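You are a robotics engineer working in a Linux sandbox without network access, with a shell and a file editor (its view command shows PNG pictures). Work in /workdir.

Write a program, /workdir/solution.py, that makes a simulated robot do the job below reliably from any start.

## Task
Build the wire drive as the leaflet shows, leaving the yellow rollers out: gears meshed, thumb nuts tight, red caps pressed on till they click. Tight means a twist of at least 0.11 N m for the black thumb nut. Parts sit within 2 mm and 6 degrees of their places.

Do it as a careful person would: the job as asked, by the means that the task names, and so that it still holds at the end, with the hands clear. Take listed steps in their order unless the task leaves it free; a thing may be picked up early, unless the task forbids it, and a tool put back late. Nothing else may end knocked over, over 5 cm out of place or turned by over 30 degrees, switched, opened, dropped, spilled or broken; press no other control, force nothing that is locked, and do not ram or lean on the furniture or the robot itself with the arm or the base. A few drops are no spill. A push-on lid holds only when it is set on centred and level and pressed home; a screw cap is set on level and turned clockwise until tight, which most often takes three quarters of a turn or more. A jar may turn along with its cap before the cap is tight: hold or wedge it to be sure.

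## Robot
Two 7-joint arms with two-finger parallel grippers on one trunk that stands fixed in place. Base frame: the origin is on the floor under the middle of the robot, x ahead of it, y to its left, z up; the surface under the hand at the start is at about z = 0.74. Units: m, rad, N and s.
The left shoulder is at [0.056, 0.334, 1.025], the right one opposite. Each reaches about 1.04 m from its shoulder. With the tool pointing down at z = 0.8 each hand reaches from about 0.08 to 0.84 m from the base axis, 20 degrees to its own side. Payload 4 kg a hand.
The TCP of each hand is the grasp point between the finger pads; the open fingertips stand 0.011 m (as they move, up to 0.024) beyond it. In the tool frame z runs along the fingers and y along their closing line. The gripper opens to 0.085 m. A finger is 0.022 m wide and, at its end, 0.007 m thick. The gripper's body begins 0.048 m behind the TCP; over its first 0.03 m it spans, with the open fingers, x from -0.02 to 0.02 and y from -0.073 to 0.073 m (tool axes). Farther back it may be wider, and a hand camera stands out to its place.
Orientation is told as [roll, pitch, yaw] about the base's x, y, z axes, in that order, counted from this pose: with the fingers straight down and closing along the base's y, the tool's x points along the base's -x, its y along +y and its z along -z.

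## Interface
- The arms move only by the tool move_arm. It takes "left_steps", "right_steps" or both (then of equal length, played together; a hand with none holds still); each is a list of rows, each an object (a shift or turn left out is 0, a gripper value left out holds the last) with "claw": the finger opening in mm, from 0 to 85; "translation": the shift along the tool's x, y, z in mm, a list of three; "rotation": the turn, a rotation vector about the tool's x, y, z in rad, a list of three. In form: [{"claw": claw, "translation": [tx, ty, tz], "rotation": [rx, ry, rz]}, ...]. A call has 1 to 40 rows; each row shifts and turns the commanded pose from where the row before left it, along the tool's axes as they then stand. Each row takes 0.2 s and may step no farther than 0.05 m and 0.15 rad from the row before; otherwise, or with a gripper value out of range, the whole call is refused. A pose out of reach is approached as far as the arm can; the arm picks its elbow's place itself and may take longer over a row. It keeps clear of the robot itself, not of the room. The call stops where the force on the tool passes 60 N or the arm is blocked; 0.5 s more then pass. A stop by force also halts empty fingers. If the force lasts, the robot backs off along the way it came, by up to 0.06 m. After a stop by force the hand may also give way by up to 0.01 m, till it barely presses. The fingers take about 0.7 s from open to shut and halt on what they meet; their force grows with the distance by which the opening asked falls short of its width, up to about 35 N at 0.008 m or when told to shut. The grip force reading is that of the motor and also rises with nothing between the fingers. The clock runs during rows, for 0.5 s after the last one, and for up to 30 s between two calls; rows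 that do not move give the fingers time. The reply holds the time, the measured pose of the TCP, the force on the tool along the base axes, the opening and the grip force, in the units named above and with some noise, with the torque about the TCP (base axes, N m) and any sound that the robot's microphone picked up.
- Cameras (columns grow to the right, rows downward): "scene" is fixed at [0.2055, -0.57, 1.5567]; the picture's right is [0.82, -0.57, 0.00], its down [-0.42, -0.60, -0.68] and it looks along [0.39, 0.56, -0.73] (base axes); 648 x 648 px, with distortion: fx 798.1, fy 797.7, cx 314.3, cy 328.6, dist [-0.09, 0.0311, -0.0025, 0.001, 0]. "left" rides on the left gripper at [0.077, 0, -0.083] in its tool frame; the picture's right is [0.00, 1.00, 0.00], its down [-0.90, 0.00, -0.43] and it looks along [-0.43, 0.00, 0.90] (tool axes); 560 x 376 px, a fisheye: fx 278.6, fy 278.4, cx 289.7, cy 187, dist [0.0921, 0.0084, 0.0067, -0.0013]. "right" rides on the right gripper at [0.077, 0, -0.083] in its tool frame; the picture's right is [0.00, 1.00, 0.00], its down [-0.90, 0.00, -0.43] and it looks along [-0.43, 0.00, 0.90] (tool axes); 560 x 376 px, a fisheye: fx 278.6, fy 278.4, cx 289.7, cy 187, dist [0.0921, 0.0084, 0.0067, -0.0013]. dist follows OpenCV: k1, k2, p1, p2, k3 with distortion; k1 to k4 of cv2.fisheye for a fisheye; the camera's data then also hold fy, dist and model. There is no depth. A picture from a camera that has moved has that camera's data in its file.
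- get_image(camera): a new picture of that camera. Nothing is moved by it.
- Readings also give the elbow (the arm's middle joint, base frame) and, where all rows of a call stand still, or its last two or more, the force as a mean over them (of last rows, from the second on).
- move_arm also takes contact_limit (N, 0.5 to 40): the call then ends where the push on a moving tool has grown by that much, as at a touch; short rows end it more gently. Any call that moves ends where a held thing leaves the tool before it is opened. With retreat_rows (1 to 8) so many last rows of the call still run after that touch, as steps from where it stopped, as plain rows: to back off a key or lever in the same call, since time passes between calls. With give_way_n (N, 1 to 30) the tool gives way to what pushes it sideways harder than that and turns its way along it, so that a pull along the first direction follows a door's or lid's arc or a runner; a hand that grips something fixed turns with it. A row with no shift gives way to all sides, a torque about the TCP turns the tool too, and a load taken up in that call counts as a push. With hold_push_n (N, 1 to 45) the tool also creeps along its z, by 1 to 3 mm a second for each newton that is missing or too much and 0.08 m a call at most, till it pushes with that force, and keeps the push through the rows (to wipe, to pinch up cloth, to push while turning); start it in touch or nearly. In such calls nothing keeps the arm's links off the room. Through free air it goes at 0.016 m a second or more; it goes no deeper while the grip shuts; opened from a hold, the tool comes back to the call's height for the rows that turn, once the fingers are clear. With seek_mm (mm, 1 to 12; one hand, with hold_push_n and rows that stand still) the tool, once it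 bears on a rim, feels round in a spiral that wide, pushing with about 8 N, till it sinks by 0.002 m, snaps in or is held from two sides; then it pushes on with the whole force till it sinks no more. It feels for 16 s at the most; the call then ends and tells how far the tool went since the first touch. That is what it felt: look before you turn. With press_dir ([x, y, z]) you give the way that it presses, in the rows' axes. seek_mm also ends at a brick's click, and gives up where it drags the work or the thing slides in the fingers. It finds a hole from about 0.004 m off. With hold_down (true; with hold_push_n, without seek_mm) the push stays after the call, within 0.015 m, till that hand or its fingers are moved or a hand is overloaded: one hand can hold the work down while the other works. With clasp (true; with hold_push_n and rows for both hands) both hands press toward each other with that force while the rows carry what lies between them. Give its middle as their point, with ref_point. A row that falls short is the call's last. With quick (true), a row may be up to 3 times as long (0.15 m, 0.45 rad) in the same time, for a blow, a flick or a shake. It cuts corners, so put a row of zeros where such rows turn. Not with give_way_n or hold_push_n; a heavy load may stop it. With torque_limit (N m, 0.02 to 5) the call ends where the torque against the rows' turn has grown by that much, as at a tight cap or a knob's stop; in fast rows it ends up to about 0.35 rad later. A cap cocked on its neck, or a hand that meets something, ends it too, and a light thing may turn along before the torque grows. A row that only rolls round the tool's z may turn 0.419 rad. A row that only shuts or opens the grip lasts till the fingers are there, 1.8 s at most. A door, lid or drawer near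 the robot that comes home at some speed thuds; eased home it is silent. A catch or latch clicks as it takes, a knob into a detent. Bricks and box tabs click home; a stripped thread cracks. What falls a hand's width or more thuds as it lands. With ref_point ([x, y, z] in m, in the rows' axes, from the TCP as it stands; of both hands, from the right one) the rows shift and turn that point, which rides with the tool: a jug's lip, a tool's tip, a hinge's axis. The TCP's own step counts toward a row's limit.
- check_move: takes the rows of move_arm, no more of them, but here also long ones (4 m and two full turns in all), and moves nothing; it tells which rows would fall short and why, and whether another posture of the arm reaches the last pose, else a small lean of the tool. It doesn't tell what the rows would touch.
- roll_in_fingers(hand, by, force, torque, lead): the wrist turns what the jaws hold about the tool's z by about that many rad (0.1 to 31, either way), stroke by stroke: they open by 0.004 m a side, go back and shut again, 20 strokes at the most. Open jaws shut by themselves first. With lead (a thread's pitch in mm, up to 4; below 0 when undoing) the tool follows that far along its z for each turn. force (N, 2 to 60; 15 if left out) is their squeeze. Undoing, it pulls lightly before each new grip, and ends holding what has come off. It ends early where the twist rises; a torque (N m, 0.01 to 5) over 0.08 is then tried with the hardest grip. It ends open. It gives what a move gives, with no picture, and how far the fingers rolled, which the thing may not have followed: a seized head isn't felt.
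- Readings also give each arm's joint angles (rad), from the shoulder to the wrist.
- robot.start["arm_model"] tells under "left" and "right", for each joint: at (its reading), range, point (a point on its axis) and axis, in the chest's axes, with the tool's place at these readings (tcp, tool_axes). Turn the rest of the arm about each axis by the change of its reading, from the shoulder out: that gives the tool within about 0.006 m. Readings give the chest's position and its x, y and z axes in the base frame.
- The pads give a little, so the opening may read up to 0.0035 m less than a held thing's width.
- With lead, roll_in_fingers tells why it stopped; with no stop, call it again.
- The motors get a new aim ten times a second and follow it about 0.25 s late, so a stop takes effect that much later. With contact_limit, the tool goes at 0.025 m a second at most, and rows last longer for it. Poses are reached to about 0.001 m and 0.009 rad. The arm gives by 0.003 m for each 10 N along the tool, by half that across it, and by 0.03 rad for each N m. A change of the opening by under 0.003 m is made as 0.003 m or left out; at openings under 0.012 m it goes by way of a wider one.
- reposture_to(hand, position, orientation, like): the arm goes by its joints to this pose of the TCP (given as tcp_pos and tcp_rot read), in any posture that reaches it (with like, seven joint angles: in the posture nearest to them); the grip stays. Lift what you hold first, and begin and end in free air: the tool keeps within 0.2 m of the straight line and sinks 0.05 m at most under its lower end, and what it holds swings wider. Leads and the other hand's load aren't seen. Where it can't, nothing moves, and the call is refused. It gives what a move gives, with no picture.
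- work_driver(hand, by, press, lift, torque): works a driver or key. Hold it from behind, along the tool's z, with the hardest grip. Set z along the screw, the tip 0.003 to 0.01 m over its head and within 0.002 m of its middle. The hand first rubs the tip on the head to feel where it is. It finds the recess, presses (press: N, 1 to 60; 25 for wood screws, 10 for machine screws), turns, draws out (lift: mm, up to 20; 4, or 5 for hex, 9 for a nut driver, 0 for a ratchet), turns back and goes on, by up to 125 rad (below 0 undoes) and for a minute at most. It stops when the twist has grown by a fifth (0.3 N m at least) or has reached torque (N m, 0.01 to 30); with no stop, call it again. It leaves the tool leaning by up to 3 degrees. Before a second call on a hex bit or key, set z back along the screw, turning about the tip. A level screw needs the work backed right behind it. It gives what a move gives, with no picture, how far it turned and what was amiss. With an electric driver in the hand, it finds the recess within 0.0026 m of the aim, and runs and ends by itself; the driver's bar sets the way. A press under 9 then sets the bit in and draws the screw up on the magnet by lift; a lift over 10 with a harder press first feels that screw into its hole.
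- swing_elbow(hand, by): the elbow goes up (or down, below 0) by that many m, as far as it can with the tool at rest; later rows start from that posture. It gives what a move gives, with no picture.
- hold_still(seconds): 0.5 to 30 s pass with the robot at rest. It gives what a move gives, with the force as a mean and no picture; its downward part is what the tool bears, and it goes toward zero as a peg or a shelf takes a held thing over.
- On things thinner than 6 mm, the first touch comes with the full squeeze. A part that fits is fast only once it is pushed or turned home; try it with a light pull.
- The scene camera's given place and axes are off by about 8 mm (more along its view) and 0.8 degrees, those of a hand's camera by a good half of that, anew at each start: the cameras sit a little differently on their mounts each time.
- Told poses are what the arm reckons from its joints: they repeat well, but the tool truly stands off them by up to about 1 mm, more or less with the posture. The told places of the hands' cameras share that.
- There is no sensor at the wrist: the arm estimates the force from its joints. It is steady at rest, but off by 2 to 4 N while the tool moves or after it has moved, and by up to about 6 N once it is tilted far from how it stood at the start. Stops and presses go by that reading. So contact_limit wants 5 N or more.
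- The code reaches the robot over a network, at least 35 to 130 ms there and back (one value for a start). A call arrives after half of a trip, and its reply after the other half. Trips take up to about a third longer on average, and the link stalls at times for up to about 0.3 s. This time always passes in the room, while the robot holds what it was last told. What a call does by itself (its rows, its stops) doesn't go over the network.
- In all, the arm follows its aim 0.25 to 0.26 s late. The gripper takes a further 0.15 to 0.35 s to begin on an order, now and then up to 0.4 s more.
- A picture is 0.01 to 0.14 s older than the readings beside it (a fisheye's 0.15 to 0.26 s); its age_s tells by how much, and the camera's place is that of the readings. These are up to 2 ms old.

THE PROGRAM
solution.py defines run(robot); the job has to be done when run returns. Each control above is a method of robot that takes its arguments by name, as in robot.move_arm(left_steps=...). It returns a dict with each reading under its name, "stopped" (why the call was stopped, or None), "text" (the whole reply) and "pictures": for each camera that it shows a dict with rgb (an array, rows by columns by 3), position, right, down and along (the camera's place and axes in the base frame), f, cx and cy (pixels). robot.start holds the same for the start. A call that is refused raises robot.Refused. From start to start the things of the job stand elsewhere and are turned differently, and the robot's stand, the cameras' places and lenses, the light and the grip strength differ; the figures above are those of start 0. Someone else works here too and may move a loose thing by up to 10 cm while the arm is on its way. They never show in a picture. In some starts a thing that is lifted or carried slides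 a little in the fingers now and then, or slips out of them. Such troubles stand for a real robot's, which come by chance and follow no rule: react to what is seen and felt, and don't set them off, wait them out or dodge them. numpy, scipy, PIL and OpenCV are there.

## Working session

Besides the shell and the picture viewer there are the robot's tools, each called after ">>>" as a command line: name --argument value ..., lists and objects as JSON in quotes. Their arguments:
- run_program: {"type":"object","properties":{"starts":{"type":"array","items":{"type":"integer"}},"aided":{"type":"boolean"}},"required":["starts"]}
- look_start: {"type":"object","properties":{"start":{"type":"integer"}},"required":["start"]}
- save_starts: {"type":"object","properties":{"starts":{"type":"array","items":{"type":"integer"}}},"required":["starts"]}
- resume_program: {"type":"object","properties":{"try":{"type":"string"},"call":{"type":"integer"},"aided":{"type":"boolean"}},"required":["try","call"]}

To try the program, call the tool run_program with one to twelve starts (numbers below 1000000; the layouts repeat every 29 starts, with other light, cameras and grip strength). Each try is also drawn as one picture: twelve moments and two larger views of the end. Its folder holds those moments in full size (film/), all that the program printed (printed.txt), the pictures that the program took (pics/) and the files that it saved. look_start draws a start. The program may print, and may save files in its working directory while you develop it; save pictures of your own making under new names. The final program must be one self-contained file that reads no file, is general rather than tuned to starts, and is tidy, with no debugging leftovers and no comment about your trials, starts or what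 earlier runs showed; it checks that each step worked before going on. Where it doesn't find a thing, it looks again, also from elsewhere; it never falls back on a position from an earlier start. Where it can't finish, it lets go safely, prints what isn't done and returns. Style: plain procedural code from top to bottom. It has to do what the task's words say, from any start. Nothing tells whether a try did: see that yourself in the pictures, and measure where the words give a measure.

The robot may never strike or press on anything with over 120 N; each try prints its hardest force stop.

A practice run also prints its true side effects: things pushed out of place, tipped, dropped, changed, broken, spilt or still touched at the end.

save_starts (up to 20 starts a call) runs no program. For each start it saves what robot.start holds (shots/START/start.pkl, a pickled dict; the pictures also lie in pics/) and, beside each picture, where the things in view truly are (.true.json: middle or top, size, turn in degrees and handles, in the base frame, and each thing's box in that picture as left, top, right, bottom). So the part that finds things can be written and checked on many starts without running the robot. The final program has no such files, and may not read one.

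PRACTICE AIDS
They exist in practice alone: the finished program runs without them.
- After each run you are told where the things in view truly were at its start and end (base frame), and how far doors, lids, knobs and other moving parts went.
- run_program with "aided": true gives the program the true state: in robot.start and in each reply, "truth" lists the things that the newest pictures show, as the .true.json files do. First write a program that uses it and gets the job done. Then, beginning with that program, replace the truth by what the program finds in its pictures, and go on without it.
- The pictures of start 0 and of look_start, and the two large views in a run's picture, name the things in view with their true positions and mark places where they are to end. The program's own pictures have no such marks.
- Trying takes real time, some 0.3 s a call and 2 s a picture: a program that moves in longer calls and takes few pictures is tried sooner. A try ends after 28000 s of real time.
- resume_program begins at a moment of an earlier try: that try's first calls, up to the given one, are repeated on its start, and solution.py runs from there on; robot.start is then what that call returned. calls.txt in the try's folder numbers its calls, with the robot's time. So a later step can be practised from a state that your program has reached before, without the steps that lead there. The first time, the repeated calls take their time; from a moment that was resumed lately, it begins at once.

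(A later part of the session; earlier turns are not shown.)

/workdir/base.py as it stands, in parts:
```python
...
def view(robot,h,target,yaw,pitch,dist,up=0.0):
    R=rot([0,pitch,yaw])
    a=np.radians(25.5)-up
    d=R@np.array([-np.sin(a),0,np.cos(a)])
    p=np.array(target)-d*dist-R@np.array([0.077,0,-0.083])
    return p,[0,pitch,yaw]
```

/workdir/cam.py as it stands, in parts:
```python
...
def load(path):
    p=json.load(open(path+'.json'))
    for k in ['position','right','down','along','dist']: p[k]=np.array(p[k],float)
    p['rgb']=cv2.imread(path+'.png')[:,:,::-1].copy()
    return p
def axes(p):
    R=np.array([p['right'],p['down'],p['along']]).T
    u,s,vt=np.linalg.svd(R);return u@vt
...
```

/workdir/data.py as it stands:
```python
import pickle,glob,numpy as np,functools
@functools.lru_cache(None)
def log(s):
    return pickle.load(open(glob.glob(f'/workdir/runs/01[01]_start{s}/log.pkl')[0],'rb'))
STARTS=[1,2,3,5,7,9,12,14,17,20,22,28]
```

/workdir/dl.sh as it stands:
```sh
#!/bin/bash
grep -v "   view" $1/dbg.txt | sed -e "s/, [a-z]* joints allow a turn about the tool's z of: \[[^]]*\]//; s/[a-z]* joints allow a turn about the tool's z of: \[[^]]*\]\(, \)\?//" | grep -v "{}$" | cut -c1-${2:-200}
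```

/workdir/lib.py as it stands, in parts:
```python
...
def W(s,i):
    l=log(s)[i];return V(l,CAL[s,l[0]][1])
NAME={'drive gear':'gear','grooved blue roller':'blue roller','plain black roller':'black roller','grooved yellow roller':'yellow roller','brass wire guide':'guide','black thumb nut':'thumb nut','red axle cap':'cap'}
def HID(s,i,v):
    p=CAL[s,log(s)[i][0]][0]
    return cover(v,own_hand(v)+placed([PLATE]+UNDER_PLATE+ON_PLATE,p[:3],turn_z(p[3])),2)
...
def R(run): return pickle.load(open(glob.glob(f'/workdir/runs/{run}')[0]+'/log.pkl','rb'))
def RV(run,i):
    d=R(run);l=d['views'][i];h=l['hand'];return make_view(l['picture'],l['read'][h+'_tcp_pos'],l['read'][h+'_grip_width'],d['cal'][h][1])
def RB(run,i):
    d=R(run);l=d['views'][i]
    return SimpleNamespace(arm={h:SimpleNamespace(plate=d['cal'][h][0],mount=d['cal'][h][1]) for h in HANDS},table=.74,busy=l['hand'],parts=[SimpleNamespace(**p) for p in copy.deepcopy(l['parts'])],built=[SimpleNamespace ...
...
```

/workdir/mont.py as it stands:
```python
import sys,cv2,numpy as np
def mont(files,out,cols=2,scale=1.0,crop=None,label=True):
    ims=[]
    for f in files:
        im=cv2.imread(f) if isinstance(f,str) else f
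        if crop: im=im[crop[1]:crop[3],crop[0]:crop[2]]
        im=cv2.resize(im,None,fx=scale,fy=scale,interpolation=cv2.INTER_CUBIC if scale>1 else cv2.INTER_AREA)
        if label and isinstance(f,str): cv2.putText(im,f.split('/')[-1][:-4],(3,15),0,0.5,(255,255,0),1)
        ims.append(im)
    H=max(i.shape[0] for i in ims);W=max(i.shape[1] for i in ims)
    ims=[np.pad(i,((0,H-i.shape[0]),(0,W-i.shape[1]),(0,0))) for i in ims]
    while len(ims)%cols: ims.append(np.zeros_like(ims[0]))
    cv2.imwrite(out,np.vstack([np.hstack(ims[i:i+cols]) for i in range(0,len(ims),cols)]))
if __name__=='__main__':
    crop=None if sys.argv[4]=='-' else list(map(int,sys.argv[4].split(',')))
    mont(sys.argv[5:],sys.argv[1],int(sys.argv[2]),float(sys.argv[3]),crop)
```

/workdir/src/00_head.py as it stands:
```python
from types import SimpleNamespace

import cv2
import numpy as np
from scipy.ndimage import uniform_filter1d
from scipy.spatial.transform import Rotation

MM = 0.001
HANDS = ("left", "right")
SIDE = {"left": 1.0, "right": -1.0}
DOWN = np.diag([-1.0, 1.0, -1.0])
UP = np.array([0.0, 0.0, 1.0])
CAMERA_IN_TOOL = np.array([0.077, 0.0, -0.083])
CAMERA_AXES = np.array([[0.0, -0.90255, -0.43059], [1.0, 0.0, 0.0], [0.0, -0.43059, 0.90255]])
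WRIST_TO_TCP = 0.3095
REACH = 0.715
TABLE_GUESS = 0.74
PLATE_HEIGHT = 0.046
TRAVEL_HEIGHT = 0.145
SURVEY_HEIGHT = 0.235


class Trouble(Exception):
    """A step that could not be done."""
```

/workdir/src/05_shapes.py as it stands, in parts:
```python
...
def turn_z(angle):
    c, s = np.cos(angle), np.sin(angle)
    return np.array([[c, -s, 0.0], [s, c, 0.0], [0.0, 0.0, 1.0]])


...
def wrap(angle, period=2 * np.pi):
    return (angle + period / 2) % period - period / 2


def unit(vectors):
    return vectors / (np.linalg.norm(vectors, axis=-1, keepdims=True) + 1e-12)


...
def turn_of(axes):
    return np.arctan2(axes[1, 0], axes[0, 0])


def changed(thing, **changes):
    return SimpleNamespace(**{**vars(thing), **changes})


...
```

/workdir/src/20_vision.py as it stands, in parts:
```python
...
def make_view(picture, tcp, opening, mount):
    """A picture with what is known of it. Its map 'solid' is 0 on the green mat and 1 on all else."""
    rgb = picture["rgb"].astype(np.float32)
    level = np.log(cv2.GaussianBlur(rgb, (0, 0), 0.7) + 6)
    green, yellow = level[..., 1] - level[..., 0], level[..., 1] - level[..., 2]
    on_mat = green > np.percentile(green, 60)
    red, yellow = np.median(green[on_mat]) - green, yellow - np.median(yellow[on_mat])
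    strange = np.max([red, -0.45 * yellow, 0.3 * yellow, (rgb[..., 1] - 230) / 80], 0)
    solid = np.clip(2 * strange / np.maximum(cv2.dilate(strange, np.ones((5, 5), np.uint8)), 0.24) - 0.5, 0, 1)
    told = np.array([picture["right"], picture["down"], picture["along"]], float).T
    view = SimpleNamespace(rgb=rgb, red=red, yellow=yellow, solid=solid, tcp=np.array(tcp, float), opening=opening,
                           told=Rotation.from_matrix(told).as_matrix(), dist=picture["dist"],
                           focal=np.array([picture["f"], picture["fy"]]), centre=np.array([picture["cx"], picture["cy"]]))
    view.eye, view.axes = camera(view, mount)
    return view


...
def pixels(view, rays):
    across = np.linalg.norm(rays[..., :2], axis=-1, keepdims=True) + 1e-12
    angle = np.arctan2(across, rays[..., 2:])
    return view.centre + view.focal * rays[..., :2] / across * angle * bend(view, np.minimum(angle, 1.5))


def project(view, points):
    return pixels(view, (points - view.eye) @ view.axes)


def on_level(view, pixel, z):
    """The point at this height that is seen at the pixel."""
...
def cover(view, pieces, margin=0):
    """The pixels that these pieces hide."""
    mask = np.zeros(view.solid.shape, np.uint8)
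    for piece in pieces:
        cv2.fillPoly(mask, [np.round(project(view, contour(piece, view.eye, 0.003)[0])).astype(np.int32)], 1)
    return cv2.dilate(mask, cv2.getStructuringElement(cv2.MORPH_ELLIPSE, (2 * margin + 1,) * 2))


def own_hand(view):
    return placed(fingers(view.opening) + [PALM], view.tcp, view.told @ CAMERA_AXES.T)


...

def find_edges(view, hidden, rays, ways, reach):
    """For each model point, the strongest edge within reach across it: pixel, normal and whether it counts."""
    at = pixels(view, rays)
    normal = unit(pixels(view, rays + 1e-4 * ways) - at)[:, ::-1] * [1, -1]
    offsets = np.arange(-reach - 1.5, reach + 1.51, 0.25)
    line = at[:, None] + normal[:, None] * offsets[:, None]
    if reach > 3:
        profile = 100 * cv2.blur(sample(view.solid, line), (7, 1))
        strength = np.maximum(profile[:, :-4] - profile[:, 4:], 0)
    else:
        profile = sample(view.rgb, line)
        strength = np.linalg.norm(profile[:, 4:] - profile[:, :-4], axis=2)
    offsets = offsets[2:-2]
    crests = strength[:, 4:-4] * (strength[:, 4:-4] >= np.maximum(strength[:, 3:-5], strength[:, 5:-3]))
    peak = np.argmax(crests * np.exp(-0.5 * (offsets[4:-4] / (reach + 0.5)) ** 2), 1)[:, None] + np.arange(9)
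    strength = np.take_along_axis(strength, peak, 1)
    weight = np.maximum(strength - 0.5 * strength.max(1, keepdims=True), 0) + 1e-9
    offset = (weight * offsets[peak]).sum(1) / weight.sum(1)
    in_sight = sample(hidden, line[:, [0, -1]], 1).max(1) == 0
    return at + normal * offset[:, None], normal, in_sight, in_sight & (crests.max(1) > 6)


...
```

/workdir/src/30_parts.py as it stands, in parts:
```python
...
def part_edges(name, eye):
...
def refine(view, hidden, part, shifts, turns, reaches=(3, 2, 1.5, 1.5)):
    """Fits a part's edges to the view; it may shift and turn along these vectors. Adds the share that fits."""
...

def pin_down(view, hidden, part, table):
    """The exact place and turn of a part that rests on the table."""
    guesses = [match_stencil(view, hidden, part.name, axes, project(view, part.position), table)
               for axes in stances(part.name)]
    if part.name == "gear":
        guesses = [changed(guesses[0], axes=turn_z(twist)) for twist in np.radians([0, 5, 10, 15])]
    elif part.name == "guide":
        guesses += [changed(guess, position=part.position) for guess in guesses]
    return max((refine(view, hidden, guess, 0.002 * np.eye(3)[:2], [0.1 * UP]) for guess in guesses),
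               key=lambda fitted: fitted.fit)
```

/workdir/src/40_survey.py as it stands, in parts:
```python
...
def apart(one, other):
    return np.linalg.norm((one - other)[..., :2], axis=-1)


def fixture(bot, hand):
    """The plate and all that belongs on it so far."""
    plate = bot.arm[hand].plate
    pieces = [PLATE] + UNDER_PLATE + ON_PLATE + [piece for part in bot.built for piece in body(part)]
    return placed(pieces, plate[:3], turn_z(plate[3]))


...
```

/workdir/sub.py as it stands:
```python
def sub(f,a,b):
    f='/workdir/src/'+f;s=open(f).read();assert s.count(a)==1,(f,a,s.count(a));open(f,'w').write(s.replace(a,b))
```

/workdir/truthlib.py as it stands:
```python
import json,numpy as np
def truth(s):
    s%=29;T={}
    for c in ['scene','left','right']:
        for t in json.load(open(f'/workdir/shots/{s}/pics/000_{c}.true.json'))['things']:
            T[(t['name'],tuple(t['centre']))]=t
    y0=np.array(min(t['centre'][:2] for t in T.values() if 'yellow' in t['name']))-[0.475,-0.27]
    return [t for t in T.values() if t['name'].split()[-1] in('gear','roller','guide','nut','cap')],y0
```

View /workdir/v/a.png

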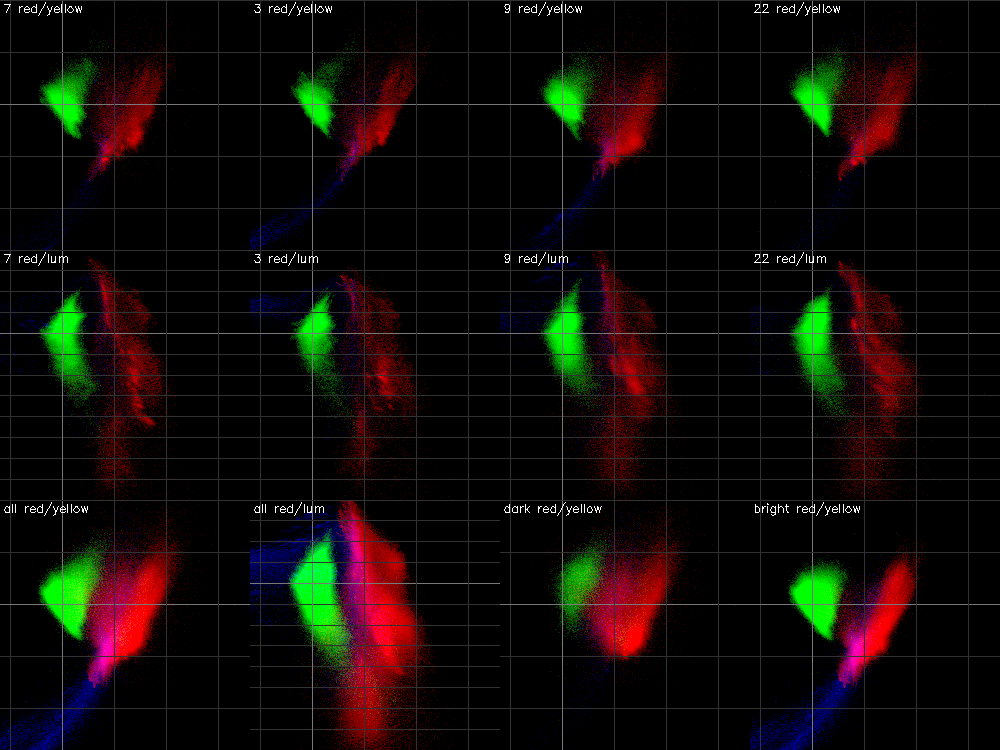

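```bash
cd /workdir && cat > t_x.py <<'E'
from lib import *
for i,P in ((37,[(325,230),(350,215),(390,180),(275,250),(330,80)]),(38,[(300,180),(330,120),(350,200),(250,200)])):
    v=RV('013_start7',i);lum=np.log(cv2.GaussianBlur(v.rgb[...,1],(0,0),.7)+6);lum-=np.median(lum[v.red<0])
    for x,y in P: w=np.s_[y-3:y+4,x-3:x+4];print(i,v.rgb[w].mean((0,1)),np.array([v.red[w].mean(),v.yellow[w].mean(),lum[w].mean()]))
D=np.load('v/col.npy');r,y,l=D[:,2:].T;mat=D[:,1]==0;grey=np.isin(D[:,1],(1,3,6))
for name,f in [('red',r),('r-.4y+',r-.4*np.maximum(y,0)),('r-.4y',r-.4*y),('r-.3y',r-.3*y),('r-.4y+ +.05l-',r-.4*np.maximum(y,0)+.05*np.clip(l,-1,0)),('r-.5y+',r-.5*np.maximum(y,0)),('r-.3(y+.1)+',r-.35*np.maximum(y+.1,0)+.035)]:
    print('%-16s'%name,'mat pct',np.percentile(f[mat],[50,99,99.8]),'darkmat',np.percentile(f[mat&(l<-.55)],[50,90,99]),'grey',np.percentile(f[grey],[1,3,10,50]),'dark grey',np.percentile(f[grey&(l<-.55)],[3,10,50]),[ '%.3f/%.3f'%((f[mat&(l<-.55)]>t).mean(),(f[grey]<t).mean()) for t in(.12,.15,.18)])
E
python3 t_x.py
```

```text
37 [20.31 17.49  8.51] [ 0.23  0.18 -1.66]
37 [40.02 40.35 28.86] [ 0.1  -0.08 -0.99]
37 [45.98 46.24 25.98] [ 0.11  0.13 -0.87]
37 [46.35 46.06 28.49] [ 0.11  0.04 -0.86]
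37 [57.41 56.41 29.71] [ 0.12  0.19 -0.69]
38 [44.84 42.96 21.69] [ 0.14  0.19 -0.79]
38 [51.18 48.47 25.31] [ 0.15  0.18 -0.68]
38 [41.2  42.47 24.86] [ 0.08  0.08 -0.8 ]
38 [44.51 40.88 21.24] [ 0.18  0.17 -0.83]
red              mat pct [0.02 0.11 0.15] darkmat [0.09 0.16 0.35] grey [0.13 0.17 0.21 0.31] dark grey [0.16 0.21 0.33] ['0.292/0.008', '0.140/0.019', '0.062/0.044']
r-.4y+           mat pct [0.01 0.09 0.11] darkmat [0.04 0.11 0.33] grey [0.11 0.16 0.2  0.31] dark grey [0.14 0.2  0.32] ['0.069/0.012', '0.041/0.025', '0.033/0.052']
r-.4y            mat pct [0.02 0.11 0.13] darkmat [0.05 0.11 0.36] grey [0.12 0.19 0.27 0.36] dark grey [0.14 0.22 0.37] ['0.075/0.010', '0.044/0.017', '0.034/0.027']
r-.3y            mat pct [0.02 0.1  0.13] darkmat [0.06 0.12 0.36] grey [0.12 0.19 0.26 0.35] dark grey [0.15 0.22 0.36] ['0.099/0.009', '0.048/0.016', '0.035/0.027']
r-.4y+ +.05l-    mat pct [0.01 0.08 0.1 ] darkmat [0.01 0.07 0.28] grey [0.07 0.13 0.18 0.29] dark grey [0.09 0.15 0.29] ['0.037/0.026', '0.032/0.049', '0.029/0.093']
r-.5y+           mat pct [0.01 0.09 0.11] darkmat [0.03 0.1  0.33] grey [0.11 0.15 0.2  0.31] dark grey [0.13 0.2  0.32] ['0.057/0.013', '0.038/0.026', '0.032/0.054']
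r-.3(y+.1)+      mat pct [0.02 0.1  0.12] darkmat [0.05 0.11 0.35] grey [0.12 0.18 0.23 0.34] dark grey [0.15 0.22 0.35] ['0.083/0.010', '0.045/0.016', '0.035/0.030']
```

```bash
cd /workdir && ./dl.sh runs/013_start28 330 | grep -B3 -A3 "travel failed"; ./dl.sh runs/013_start22 190 | grep -B6 -A5 "^ 989.7"; ./dl.sh runs/013_start17 200| awk '$1>688 && $1<740'; ./dl.sh runs/013_start7 150 | grep -A7 "^  91.8 place"|grep -v call; ./dl.sh runs/013_start28 150 | grep -A7 "^ 121.2 place"|grep -v call
```

```text
 163.4 gap -0.100 [ 0.164 -0.163] [0.3, -0.8, 1.0]
 167.4 inspect ('gear', 18, 30, 0, 0) [ 0.092  0.107 -0.727] 0.002 0.820
 167.4 PICK gear right [ 0.746 -0.079  0.775  0.    -0.15 ] direct False free 6.000 cost 9.765
 180.4 travel failed
 186.8 PICK gear right [ 0.747 -0.081  0.775 -2.47   0.15 ] direct False free 6.000 cost 9.935
 196.7 aim gear gear [749.043 -78.169 749.744] [-0.392  0.898  0.   ] yaw 0.084 fit 0.829 score 0.673 {gear: 4.228}
 200.3 down err [ 0.509  0.936 -0.492]
 968.2 inspect ('cap', 18, 30, 20.8, 21.8) [ 0.061 -0.268  0.177] 0.000 0.937
 968.2 PICK cap left [0.606 0.242 0.768 1.69  0.45 ] direct False free 5.958 cost 10.737
 978.1 aim cap cap [606.147 232.089 745.288] [-0.773  0.72   0.   ] yaw -0.006 fit 0.886 score 0.831 {cap: 4.183}
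 983.1 down err [-0.095 -0.139 -0.06 ]
 984.5 held 0.023 offset [-0.457  0.136 25.359] shift [0.251 0.158 0.122] twist -0.000 fit 0.759
 986.4 set down [0.489 0.105 0.768 0.52  0.45 ]
 989.7    call 337 move_arm {stopped: stopped in row 11 (left hand): the held thing left the tool; the commanded pose is now the measured one, stopped in row 11 (left hand): the held thing l
1003.0 PICK cap left [0.503 0.114 0.767 0.52  0.   ] direct True free 6.000 cost 0.490
1009.5 aim cap cap [502.693 113.69  745.288] [-0.065 -0.332  0.   ] yaw -0.003 fit 0.899 score 0.853 {cap: 1.761}
1013.8 down err [ 0.107  0.01  -0.284]
1015.0 held 0.022 offset [-0.243  0.296 21.411] shift [-0.212  0.237 -0.001] twist -0.000 fit 0.785
1017.1 place ('cap', 18, -30, 20.8, 21.8) [0.643 0.111 0.834 2.511 0.   ] free 6.000 cost 0.972
 699.0 aim thumb nut thumb nut [649.938 -68.231 753.356] [-12.822  -1.777   0.   ] yaw 0.001 fit 0.725 score 0.650 {thumb nut: 1.294}
 699.0 replan -0.000 0.006 0.000
 699.0 PICK thumb nut right [ 0.65  -0.068  0.781 -3.509  0.   ] direct True free 6.000 cost 1.115
 710.9 gone thumb nut [ 0.65  -0.068  0.753]
 714.6 PICK thumb nut right [ 0.662 -0.071  0.781 -1.56   0.   ] direct True free 6.000 cost 0.916
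 723.5 aim thumb nut thumb nut [650.527 -67.52  753.356] [-11.395   3.64    0.   ] yaw 0.001 fit 0.651 score 0.637 {thumb nut: 1.482}
 723.5 replan -0.005 0.006 0.000
 723.5 PICK thumb nut right [ 0.651 -0.068  0.781 -0.259  0.   ] direct True free 6.000 cost 1.997
 733.2 aim thumb nut thumb nut [650.648 -68.257 753.356] [ 0.121 -0.738  0.   ] yaw 0.003 fit 0.568 score 0.756 {thumb nut: 1.597}
 736.8 down err [-0.048 -0.543 -0.898]
 738.5 held 0.024 offset [-0.051 -0.1   27.144] shift [0.029 0.339 0.001] twist 0.001 fit 0.594
  91.8 place ('gear', -18, 30, 0, 0) [0.556 0.019 0.82  1.098 0.   ] free 5.437 cost 3.213
  96.5 entry err [ 0.645 -0.273 -0.504] [0.002, 0.003, 1.098]
 100.3 gap 5.796 [ 0.445 -0.073] [-0.2, 2.4, 0.2]
 103.0 gap 4.696 [ 0.545 -0.273] [0.7, 3.2, 0.8]
 105.5 gap 6.696 [0.245 0.127] [-0.5, 1.8, 0.0]
 121.2 place ('gear', -18, -30, 0, 0) [0.607 0.01  0.82  2.109 0.   ] free 5.437 cost 3.856
 126.7 entry err [-0.277  0.217 -0.201] [0.002, 0.0, 2.108]
 130.6 gap 7.099 [-0.477 -0.483] [0.4, -1.4, -1.5]
 133.6 gap 2.499 [ 0.123 -0.083] [-0.3, -1.9, -0.6]
 138.0 inspect ('gear', -18, -30, 0, 0) [-0.039  0.001 -0.14 ] -0.046 0.801
 138.0 PICK gear left [0.738 0.35  0.774 1.04  0.   ] direct True free 6.000 cost 2.951
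```

```bash
cd /workdir && python3 - <<'E'
from sub import sub
sub('20_vision.py','strange = np.max([red, -0.45 * yellow,','strange = np.max([red - 0.5 * np.clip(yellow, 0, 0.22), -0.45 * yellow,')
sub('20_vision.py','''def find_edges(view, hidden, rays, ways, reach):
    """For each model point, the strongest edge within reach across it: pixel, normal and whether it counts."""
    at = pixels(view, rays)
    normal = unit(pixels(view, rays + 1e-4 * ways) - at)[:, ::-1] * [1, -1]
''','''def edge_pixels(view, rays, ways):
    """Where a model's edge points fall in the picture, and the normals of the edges there."""
    at = pixels(view, rays)
    return at, unit(pixels(view, rays + 1e-4 * ways) - at)[:, ::-1] * [1, -1]


def edge_maps(view, hidden):
    """For eight directions, how much more the picture changes along each than across it."""
    level = np.log(cv2.GaussianBlur(view.rgb, (0, 0), 0.8) + 12)
    down, right = np.gradient(level, axis=(0, 1))
    along = np.array([np.linalg.norm(right * np.cos(a) + down * np.sin(a), axis=2) for a in np.arange(8) * np.pi / 8])
    across = np.roll(along, 4, 0)
    maps = (along - across) / (along + across + 0.12) * (hidden == 0)
    return np.pad(np.float32(maps), ((0, 0), (MARGIN, MARGIN), (MARGIN, MARGIN)))


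def edge_scores(view, maps, points, ways, reach):
    """How well a model's edges agree with the picture's, for each shift of them by up to reach pixels."""
    at, normal = edge_pixels(view, (points - view.eye) @ view.axes, ways @ view.axes)
    directions = np.round(np.arctan2(normal[:, 1], normal[:, 0]) * 8 / np.pi).astype(int) % 8
    size = 2 * reach + 1
    corners = np.clip(np.round(at).astype(int) + MARGIN - reach, 0, np.array(maps.shape[:0:-1]) - size)
    return sum(maps[k, row:row + size, column:column + size] for k, (column, row) in zip(directions, corners)) / len(at)


def find_edges(view, hidden, rays, ways, reach):
    """For each model point, the strongest edge within reach across it: pixel, normal and whether it counts."""
    at, normal = edge_pixels(view, rays, ways)
''')
sub('00_head.py','WRIST_TO_TCP','MARGIN = 200\nWRIST_TO_TCP')
s=open('src/30_parts.py').read();i=s.index('def pin_down')
open('src/30_parts.py','w').write(s[:i]+'''def edges_of(view, part):
    points, ways = part_edges(part.name, (view.eye - part.position) @ part.axes)
    return points @ part.axes.T + part.position, ways @ part.axes.T


def pin_down(view, hidden, part, within=0.014):
    """The exact place and turn of a part that rests on the table near where it is thought to be."""
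    maps, pixel = edge_maps(view, hidden), project(view, part.position)
    reach = int(within * view.focal[0] / np.linalg.norm(part.position - view.eye))
    period = KINDS[part.name].period
    guesses = []
    for twist in np.arange(0, period, min(period / 4, 0.13)) if period else [0.0]:
        guess = changed(part, axes=turn_z(twist))
        scores = edge_scores(view, maps, *edges_of(view, guess), reach)
        peaks = np.argwhere(scores >= cv2.dilate(scores, np.ones((5, 5), np.uint8)))
        guesses += [changed(guess, position=on_level(view, pixel + peak[::-1] - reach, part.position[2]),
                            score=scores[tuple(peak)]) for peak in peaks]
    guesses.sort(key=lambda guess: -guess.score)
    return max((refine(view, hidden, guess, 0.002 * np.eye(3)[:2], [0.1 * UP]) for guess in guesses[:4]),
               key=lambda fitted: fitted.fit + fitted.score)
''')
E
cat > t_pin.py <<'E'
from lib import *
import collections
F=collections.defaultdict(list);rng=np.random.default_rng(0);t0=time.time();n=0
def test(tag,v,H,t,tb,off):
    global n;n+=1
    nm=NAME[t['name']];c=np.array([*t['centre'][:2],tb+KINDS[nm].height/2])
    p=pin_down(v,H,SimpleNamespace(name=nm,position=c+[*rng.uniform(-.005,.005,2),0],axes=np.eye(3)))
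    e=apart(p.position-off,c)*1e3;ye=abs(wrap(np.degrees(turn_of(p.axes))-t['yaw'],180)) if nm=='guide' else 0
    F[nm].append((e,p.fit,p.score,ye))
    if e>2.2 or ye>5 or p.fit<.55: print(tag,nm,'err %.1f yaw %.0f fit %.2f score %.2f'%(e,ye,p.fit,p.score))
    for o in {'gear':['black roller'],'black roller':['gear','thumb nut'],'thumb nut':['gear']}.get(nm,[]):
        q=pin_down(v,H,SimpleNamespace(name=o,position=np.array([*c[:2],tb+KINDS[o].height/2]),axes=np.eye(3)));F[nm+' as '+o].append((0,q.fit,q.score,0))
for s in STARTS:
    for i,l in enumerate(log(s)):
        if l[3]=='above':
            t=[u for u in l[4]['truth'] if u['name']==l[4]['thing']['name'] and np.linalg.norm(np.array(u['centre'])-l[4]['thing']['centre'])<.002]
            if t: v=W(s,i);p=CAL[s,l[0]][0];test((s,i),v,HID(s,i,v),t[0],p[2]-.046,np.r_[p[:2]-truth(s)[1]-[.525,-.01],0])
for run in sorted(glob.glob('runs/01[23]_start*')):
    run=run[5:];s=int(run.split('start')[1])
    for i,l in enumerate(R(run)['views']):
        if l['by'][-1]=='aim':
            v=RV(run,i);b=RB(run,i);p=b.arm[b.busy].plate;t=min([t for t in l['truth'] if t['name'] in NAME],key=lambda t:apart(np.array(t['centre']),v.tcp))
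            if apart(np.array(t['centre']),v.tcp)<.02: test((run,i),v,cover(v,own_hand(v)+fixture(b,b.busy),2),t,p[2]-.046,np.r_[p[:2]-truth(s)[1]-[.525,-.01],0])
for k,a in F.items(): a=np.array(a);print('%-26s'%k,len(a),'err',np.percentile(a[:,0],[50,100]),'fit',np.percentile(a[:,1],[0,5,50,95,100]),'score',np.percentile(a[:,2],[0,5,50,95,100]))
print((time.time()-t0)/n)
E
python3 t_pin.py; python3 t_det.py 4
```

```text
0.13535802005088493
gear 238 180 score [0.61 0.66 0.73 0.81] err [1.37 2.53 3.68 4.44] far [0.55 0.58 0.75] [1.94 4.97 8.49]
cap 134 77 score [0.77 0.78 0.79 0.82] err [1.05 1.86 3.91 4.05] far [0.52 0.59 0.77] [1.52 3.07 4.29]
thumb nut 131 100 score [0.7  0.72 0.76 0.83] err [1.1  2.31 3.44 3.52] far [0.54 0.63 0.76] [2.02 3.99 8.56]
black roller 99 75 score [0.61 0.62 0.65 0.71] err [0.95 2.52 3.86 4.05] far [0.58 0.62 0.7 ] [1.72 3.43 4.41]
blue roller 128 85 score [0.55 0.58 0.64 0.71] err [1.15 2.37 3.88 5.16] far [0.54 0.57 0.71] [2.37 3.5  4.6 ]
yellow roller 57 45 score [0.5  0.51 0.54 0.61] err [1.19 2.53 3.71 3.95] far [0.53 0.53 0.65] [2.02 4.22 5.07]
guide 39 22 score [0.53 0.53 0.63 0.8 ] err [1.16 2.49 2.98 3.03] far [0.56 0.62 0.71] [2.69 6.7  8.8 ]
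Counter({('black roller', 'yellow roller'): 26, ('black roller', 'gear'): 19, ('thumb nut', 'black roller'): 7, ('thumb nut', 'gear'): 7, ('thumb nut', None): 5, ('gear', 'yellow roller'): 4, ('guide', 'yellow roller'): 3, ('gear', 'black roller'): 3, ('thumb nut', 'yellow roller'): 2, ('guide', None): 2, ('yellow roller', None): 1, ('black roller', 'blue roller'): 1, ('black roller', 'thumb nut'): 1, ('guide', 'cap'): 1})
Counter({('black roller', 'yellow roller'): 16, ('black roller', 'gear'): 6, ('gear', 'yellow roller'): 4, ('gear', 'black roller'): 1})
(2, 3, 'black roller', 'gear', 0.75, 0.8, [0.73, 0.17])
(5, 7, 'black roller', 'gear', 0.75, 0.73, [0.51, 0.35])
(2, 5, 'black roller', 'gear', 0.74, 0.75, [0.73, 0.17])
(5, 12, 'black roller', 'gear', 0.74, 0.9, [0.65, 0.21])
(3, 8, 'black roller', 'yellow roller', 0.73, 0.78, [0.54, -0.17])
(5, 2, 'black roller', 'yellow roller', 0.73, 0.84, [0.59, -0.22])
(1, 5, 'black roller', 'gear', 0.72, 0.75, [0.64, 0.31])
(1, 40, 'gear', 'black roller', 0.72, 1.17, [0.73, 0.23])
(5, 3, 'black roller', 'yellow roller', 0.72, 0.84, [0.6, -0.22])
(5, 33, 'black roller', 'yellow roller', 0.72, 0.77, [0.53, -0.22])
(5, 8, 'black roller', 'yellow roller', 0.71, 0.78, [0.6, -0.22])
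(3, 30, 'black roller', 'yellow roller', 0.66, 0.92, [0.47, -0.17])
(1, 12, 'black roller', 'gear', 0.65, 0.82, [0.64, 0.31])
(2, 51, 'black roller', 'yellow roller', 0.62, 1.58, [0.52, -0.27])Traceback (most recent call last):
  File "/workdir/t_pin.py", line 22, in <module>
    v=RV(run,i);b=RB(run,i);p=b.arm[b.busy].plate;t=min([t for t in l['truth'] if t['name'] in NAME],key=lambda t:apart(np.array(t['centre']),v.tcp))
                                                    ~~~^^^^^^^^^^^^^^^^^^^^^^^^^^^^^^^^^^^^^^^^^^^^^^^^^^^^^^^^^^^^^^^^^^^^^^^^^^^^^^^^^^^^^^^^^^^^^^
ValueError: min() iterable argument is empty
```

```bash
cd /workdir && ls && wc -l src/*.py && cat src/00_head.py src/05_shapes.py src/10_motion.py
```

```text
ba0.py
ba1.pkl
ba1.py
ba1_good.pkl
ba1f.pkl
ba1f.py
ba1t.pkl
ba1t.py
base.py
build.py
cal.pkl
cam.py
data.py
dl.sh
edge.py
exp_base.py
lib.py
mont.py
o1.txt
o2.txt
pics
runs
shots
show.py
side.py
solution.py
src
start0
stats.py
sub.py
t_cal.py
t_col.py
t_det.py
t_dim.py
t_hand.py
t_pin.py
t_plan.py
t_ref.py
t_stat.py
t_x.py
truthlib.py
v
   25 src/00_head.py
  118 src/05_shapes.py
  115 src/10_motion.py
  212 src/20_vision.py
  145 src/30_parts.py
  143 src/40_survey.py
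  147 src/50_plan.py
  123 src/60_handle.py
  169 src/70_build.py
   61 src/x_data.py
   34 src/x_dev.py
 1292 total
from types import SimpleNamespace

import cv2
import numpy as np
from scipy.ndimage import uniform_filter1d
from scipy.spatial.transform import Rotation

MM = 0.001
HANDS = ("left", "right")
SIDE = {"left": 1.0, "right": -1.0}
DOWN = np.diag([-1.0, 1.0, -1.0])
UP = np.array([0.0, 0.0, 1.0])
CAMERA_IN_TOOL = np.array([0.077, 0.0, -0.083])
CAMERA_AXES = np.array([[0.0, -0.90255, -0.43059], [1.0, 0.0, 0.0], [0.0, -0.43059, 0.90255]])
MARGIN = 200
WRIST_TO_TCP = 0.3095
REACH = 0.715
TABLE_GUESS = 0.74
PLATE_HEIGHT = 0.046
TRAVEL_HEIGHT = 0.145
SURVEY_HEIGHT = 0.235


class Trouble(Exception):
    """A step that could not be done."""
# ---------------------------------------------------------------- shapes
# A shape is a list of convex pieces, each given by its corner points, from the bottom up.

def turn_z(angle):
    c, s = np.cos(angle), np.sin(angle)
    return np.array([[c, -s, 0.0], [s, c, 0.0], [0.0, 0.0, 1.0]])


def turn_y(angle):
    c, s = np.cos(angle), np.sin(angle)
    return np.array([[c, 0.0, s], [0.0, 1.0, 0.0], [-s, 0.0, c]])


def turn_by(vector):
    return cv2.Rodrigues(np.array(vector, float))[0]


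def wrap(angle, period=2 * np.pi):
    return (angle + period / 2) % period - period / 2


def unit(vectors):
    return vectors / (np.linalg.norm(vectors, axis=-1, keepdims=True) + 1e-12)


def drum(*rims, at=(0.0, 0.0)):
    """A round piece from its rims, each a radius and a height in mm."""
    angles = np.linspace(0, 2 * np.pi, 48, endpoint=False)
    return MM * np.array([[at[0] + radius * np.cos(a), at[1] + radius * np.sin(a), z]
                          for radius, z in rims for a in angles])


def block(xs, ys, zs):
    """A box from its limits in mm."""
    return MM * np.array([[x, y, z] for x in xs for y in ys for z in zs], float)


def rounded(xs, ys, zs, radius):
    """A box with rounded edges."""
    inner = block(*[(low + radius, high - radius) for low, high in (xs, ys, zs)])
    ball = drum(*[(radius * np.cos(a), radius * np.sin(a)) for a in np.linspace(-1.5, 1.5, 13)])[::4]
    return (inner[:, None] + ball).reshape(-1, 3)


def fingertip(opening):
    """How far the fingertips stand beyond the TCP; the linkage carries them out as they shut."""
    return np.sqrt(0.0575 ** 2 - (opening / 2 - 0.0056) ** 2) - 0.033


def fingers(opening):
    """Pads, knuckles and links, in the tool's frame."""
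    y, z = opening / 2 / MM, fingertip(opening) / MM
    sections = [(11, [(y, z), (y + 7.5, z), (y + 14, z - 26), (y + 14, z - 38), (y, z - 38)]),
                (14, [(y + 2, z - 36), (y + 30, z - 44), (y + 33, z - 54), (66, -92), (30, -88)]),
                (20, [(y + 1, z - 38), (y + 14, z - 38), (y + 16, z - 48), (22, -84), (6, -80)])]
    return [MM * np.array([[x, side * across, along] for x in (-half, half) for across, along in corners])
            for half, corners in sections for side in (-1, 1)]


def placed(pieces, position, axes):
    return [piece @ axes.T + position for piece in pieces]


def turn_of(axes):
    return np.arctan2(axes[1, 0], axes[0, 0])


def changed(thing, **changes):
    return SimpleNamespace(**{**vars(thing), **changes})


PALM = np.vstack([block((-20, 20), (-42, 42), (-60,)), block((-38, 38), (-42, 42), (-82, -125))])
WRIST = [block((35, 97), (-25, 25), (-78, -200)), block((-70, 45), (-45, 45), (-122, -300))]

# The fixture, measured from the middle of the plate's top. The pinion is on the near side, at -x.
PLATE = rounded((-59.6, 49.8), (-69.8, 69.8), (-9.5, 0), 3.8)
PINION = MM * np.array([-34.0, 0.0, 4.0])
UNDER_PLATE = [block((-67, 67), (-65, 65), (-46, -41)), block((-52, 52), (-45, 45), (-46, -9)),
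               block((45, 91), (-17, 17), (-40, -6))]
ON_PLATE = ([drum((18, 0), (18, 8.1), at=(-34, 0)), drum((5, 8), (5, 12.5), at=(-34, 0)),
             block((-5, 5), (-9, 9), (0, 8)), block((-2, 2), (-7, 7), (8, 17.5))]
            + [block((-6, 6), (55 * side, 67 * side), (0, 21)) for side in (1, -1)]
            + [block((-3, 3), (49 * side, 55 * side), (11, 17)) for side in (1, -1)]
            + [block((-5, 5), (67 * side, 77 * side), (9, 19)) for side in (1, -1)]
            + [drum((4.8, 0), (4.8, 20), (3, 29), at=(x, y)) for x in (-18, 18) for y in (-30, 30)])


def kind(colour, width, height, grip, body, rims=(), bore=0, period=0):
    """Sizes in mm. The grip is the height of the fingertips over the foot; the origin is the part's middle."""
    middle = np.array([0.0, 0.0, MM * height / 2])
    return SimpleNamespace(colour=colour, width=MM * width, height=MM * height, grip=MM * grip, period=period,
                           body=[piece - middle for piece in body], rims=[rim - middle for rim in rims],
                           bore=[drum((bore, z)) - middle for z in (0, height) if bore])


def roller(colour):
    return kind(colour, 35.6, 12, 3.5, [drum((17.3, 0), (17.8, 0.5), (17.8, 11.5), (17.3, 12))],
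                [drum((17.3, 12)), drum((9.85, 12))], bore=9.6)


KINDS = {
    "gear": kind("grey", 18.7, 20, 10.5, [drum((18, 0), (18, 8)), drum((9.35, 8), (9.35, 19.1), (8.45, 20))],
                 [drum((8.45, 20)), drum((5, 20))], period=np.pi / 9),
    "blue roller": roller("blue"),
    "black roller": roller("grey"),
    "yellow roller": roller("brass"),
    "guide": kind("brass", 12, 28, 16, [block((-9.8, 9.8), (-5.85, 5.85), (0, 28))],
                  [block((-9.8, 9.8), (-5.85, 5.85), (28,))], period=np.pi),
    "thumb nut": kind("grey", 24, 26, 17, [drum((11.75, 0), (11.75, 24.5), (10.6, 26))]),
    "cap": kind("red", 23, 12, 3.5, [drum((11.6, 0), (11.6, 10.5), (10.1, 12))]),
}

# The leaflet's steps: the part, its place, the height of its foot when it is home and when it is just set on (mm).
STEPS = [(name, x, y, home, set_on)
         for name, x, ys, home, set_on in [("gear", -18, (30, -30), 0, 0), ("gear", 18, (30, -30), 0, 0),
                                           ("blue roller", -18, (30, -30), 8, 8), ("black roller", 18, (30, -30), 8, 8),
                                           ("guide", 0, (0,), 8, 8), ("thumb nut", -18, (30, -30), 20.8, 27.3),
                                           ("cap", 18, (30, -30), 20.8, 21.8)] for y in ys]
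# ---------------------------------------------------------------- moving the arms
# A pose is [x, y, z, yaw, lean] of the TCP. The yaw is not wrapped, so that it also tells
# how far the wrist is wound up. The lean turns the tool about the closing line of its fingers.

def tool_axes(pose):
    return turn_z(pose[3]) @ turn_y(pose[4]) @ DOWN


def raised(pose, by):
    return pose + np.array([0.0, 0.0, by, 0.0, 0.0])


def at_height(pose, z):
    return raised(pose, z - pose[2])


def shoulder(hand):
    return np.array([0.06, 0.33 * SIDE[hand], 1.025])


def azimuth(hand, point):
    return np.arctan2(point[1] - shoulder(hand)[1], point[0] - shoulder(hand)[0])


def yaw_at(hand, point, winding):
    """The yaw at which the wrist is wound by this much away from the end of its last joint."""
    return azimuth(hand, point) + SIDE[hand] * winding


def stretch(hand, pose):
    return np.linalg.norm(pose[:3] - tool_axes(pose)[:, 2] * WRIST_TO_TCP - shoulder(hand))


def within_reach(hand, pose):
    """The pose, drawn in toward the shoulder as far as is needed."""
    pose = np.array(pose, float)
    while stretch(hand, pose) > REACH:
        away = pose[:2] - shoulder(hand)[:2]
        pose[:2] -= 0.002 * away / np.linalg.norm(away)
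    return pose


def measured(bot, hand):
    axes = Rotation.from_euler("xyz", bot.read[hand + "_tcp_rot"]).as_matrix() @ DOWN
    return np.array(bot.read[hand + "_tcp_pos"], float), axes


def follow_reading(bot, hand, share):
    """Draws the program's copy of the commanded pose toward the measured one."""
    arm = bot.arm[hand]
    position, axes = measured(bot, hand)
    arm.position = arm.position + share * (position - arm.position)
    arm.axes = arm.axes @ Rotation.from_rotvec(share * Rotation.from_matrix(arm.axes.T @ axes).as_rotvec()).as_matrix()
    if share == 1:
        _, lean, yaw = bot.read[hand + "_tcp_rot"]
        arm.pose = np.array([*position, arm.pose[3] + wrap(yaw - arm.pose[3]), lean])


def move(bot, hand, *goals, pace=0.04, claw=None, rest=0, **options):
    """Goes through the poses in straight lines. True if the last one was reached."""
    arm = bot.arm[hand]
    rows = []
    for goal in goals:
        goal, start = np.array(goal, float), arm.pose
        steps = max(np.linalg.norm((goal - start)[:3]) / pace, np.linalg.norm((goal - start)[3:]) / 0.125)
        for share in np.linspace(0, 1, int(np.ceil(max(steps, 1) - 1e-6)) + 1)[1:]:
            pose = start + share * (goal - start)
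            axes = tool_axes(pose)
            rows.append({"translation": (1000 * (pose[:3] - arm.position) @ arm.axes).tolist(),
                         "rotation": Rotation.from_matrix(arm.axes.T @ axes).as_rotvec().tolist()})
            arm.position, arm.axes = pose[:3], axes
        arm.pose = goal
    rows += [{"translation": [0.0, 0.0, 0.0]} for _ in range(rest)]
    if claw is not None:
        rows[0]["claw"] = 1000 * claw
    for first in range(0, len(rows), 40):
        bot.read = bot.robot.move_arm(**{hand + "_steps": rows[first:first + 40]}, **options)
        if bot.read["stopped"]:
            break
    arrived = not bot.read["stopped"] and np.linalg.norm(measured(bot, hand)[0] - arm.pose[:3]) < 0.004
    follow_reading(bot, hand, 0.4 if arrived else 1)
    return arrived


def set_claw(bot, hand, opening):
    bot.read = bot.robot.move_arm(**{hand + "_steps": [{"claw": 1000 * max(opening, 0.0)}]})
    return bot.read[hand + "_grip_width"]


def rise(bot, hand, height=TRAVEL_HEIGHT, **options):
    """Takes the hand straight up to this height over the table, unless it is higher already."""
    pose = bot.arm[hand].pose
    return pose[2] > bot.table + height - 0.002 or move(bot, hand, at_height(pose, bot.table + height), pace=0.02, **options)


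def park(bot, hand):
    """Takes the arm to its resting place, elbow up and a little out, and the wrist unwound."""
    arm = bot.arm[hand]
    rise(bot, hand)
    if arm.pose[2] < bot.table + SURVEY_HEIGHT:
        move(bot, hand, within_reach(hand, at_height(arm.pose, bot.table + SURVEY_HEIGHT)))
    arm.pose = np.array([0.34, 0.39 * SIDE[hand], 1.02, SIDE[hand], 0.0])
    bot.read = bot.robot.reposture_to(hand=hand, position=arm.pose[:3].tolist(), orientation=[0.0, 0.0, SIDE[hand]],
                                      like=[-0.55, 0.15, -0.5, 1.95, 0.1, 1.1, 2.2])
    follow_reading(bot, hand, 1)
    bot.busy = None


def travel(bot, hand, pose, **options):
    """Goes to the pose, or to the travel height over it, with the other arm out of the way."""
    if bot.busy not in (None, hand):
        park(bot, bot.busy)
    bot.busy = hand
    pose = within_reach(hand, at_height(pose, max(pose[2], bot.table + TRAVEL_HEIGHT)))
    return rise(bot, hand) and move(bot, hand, pose, **options)
```

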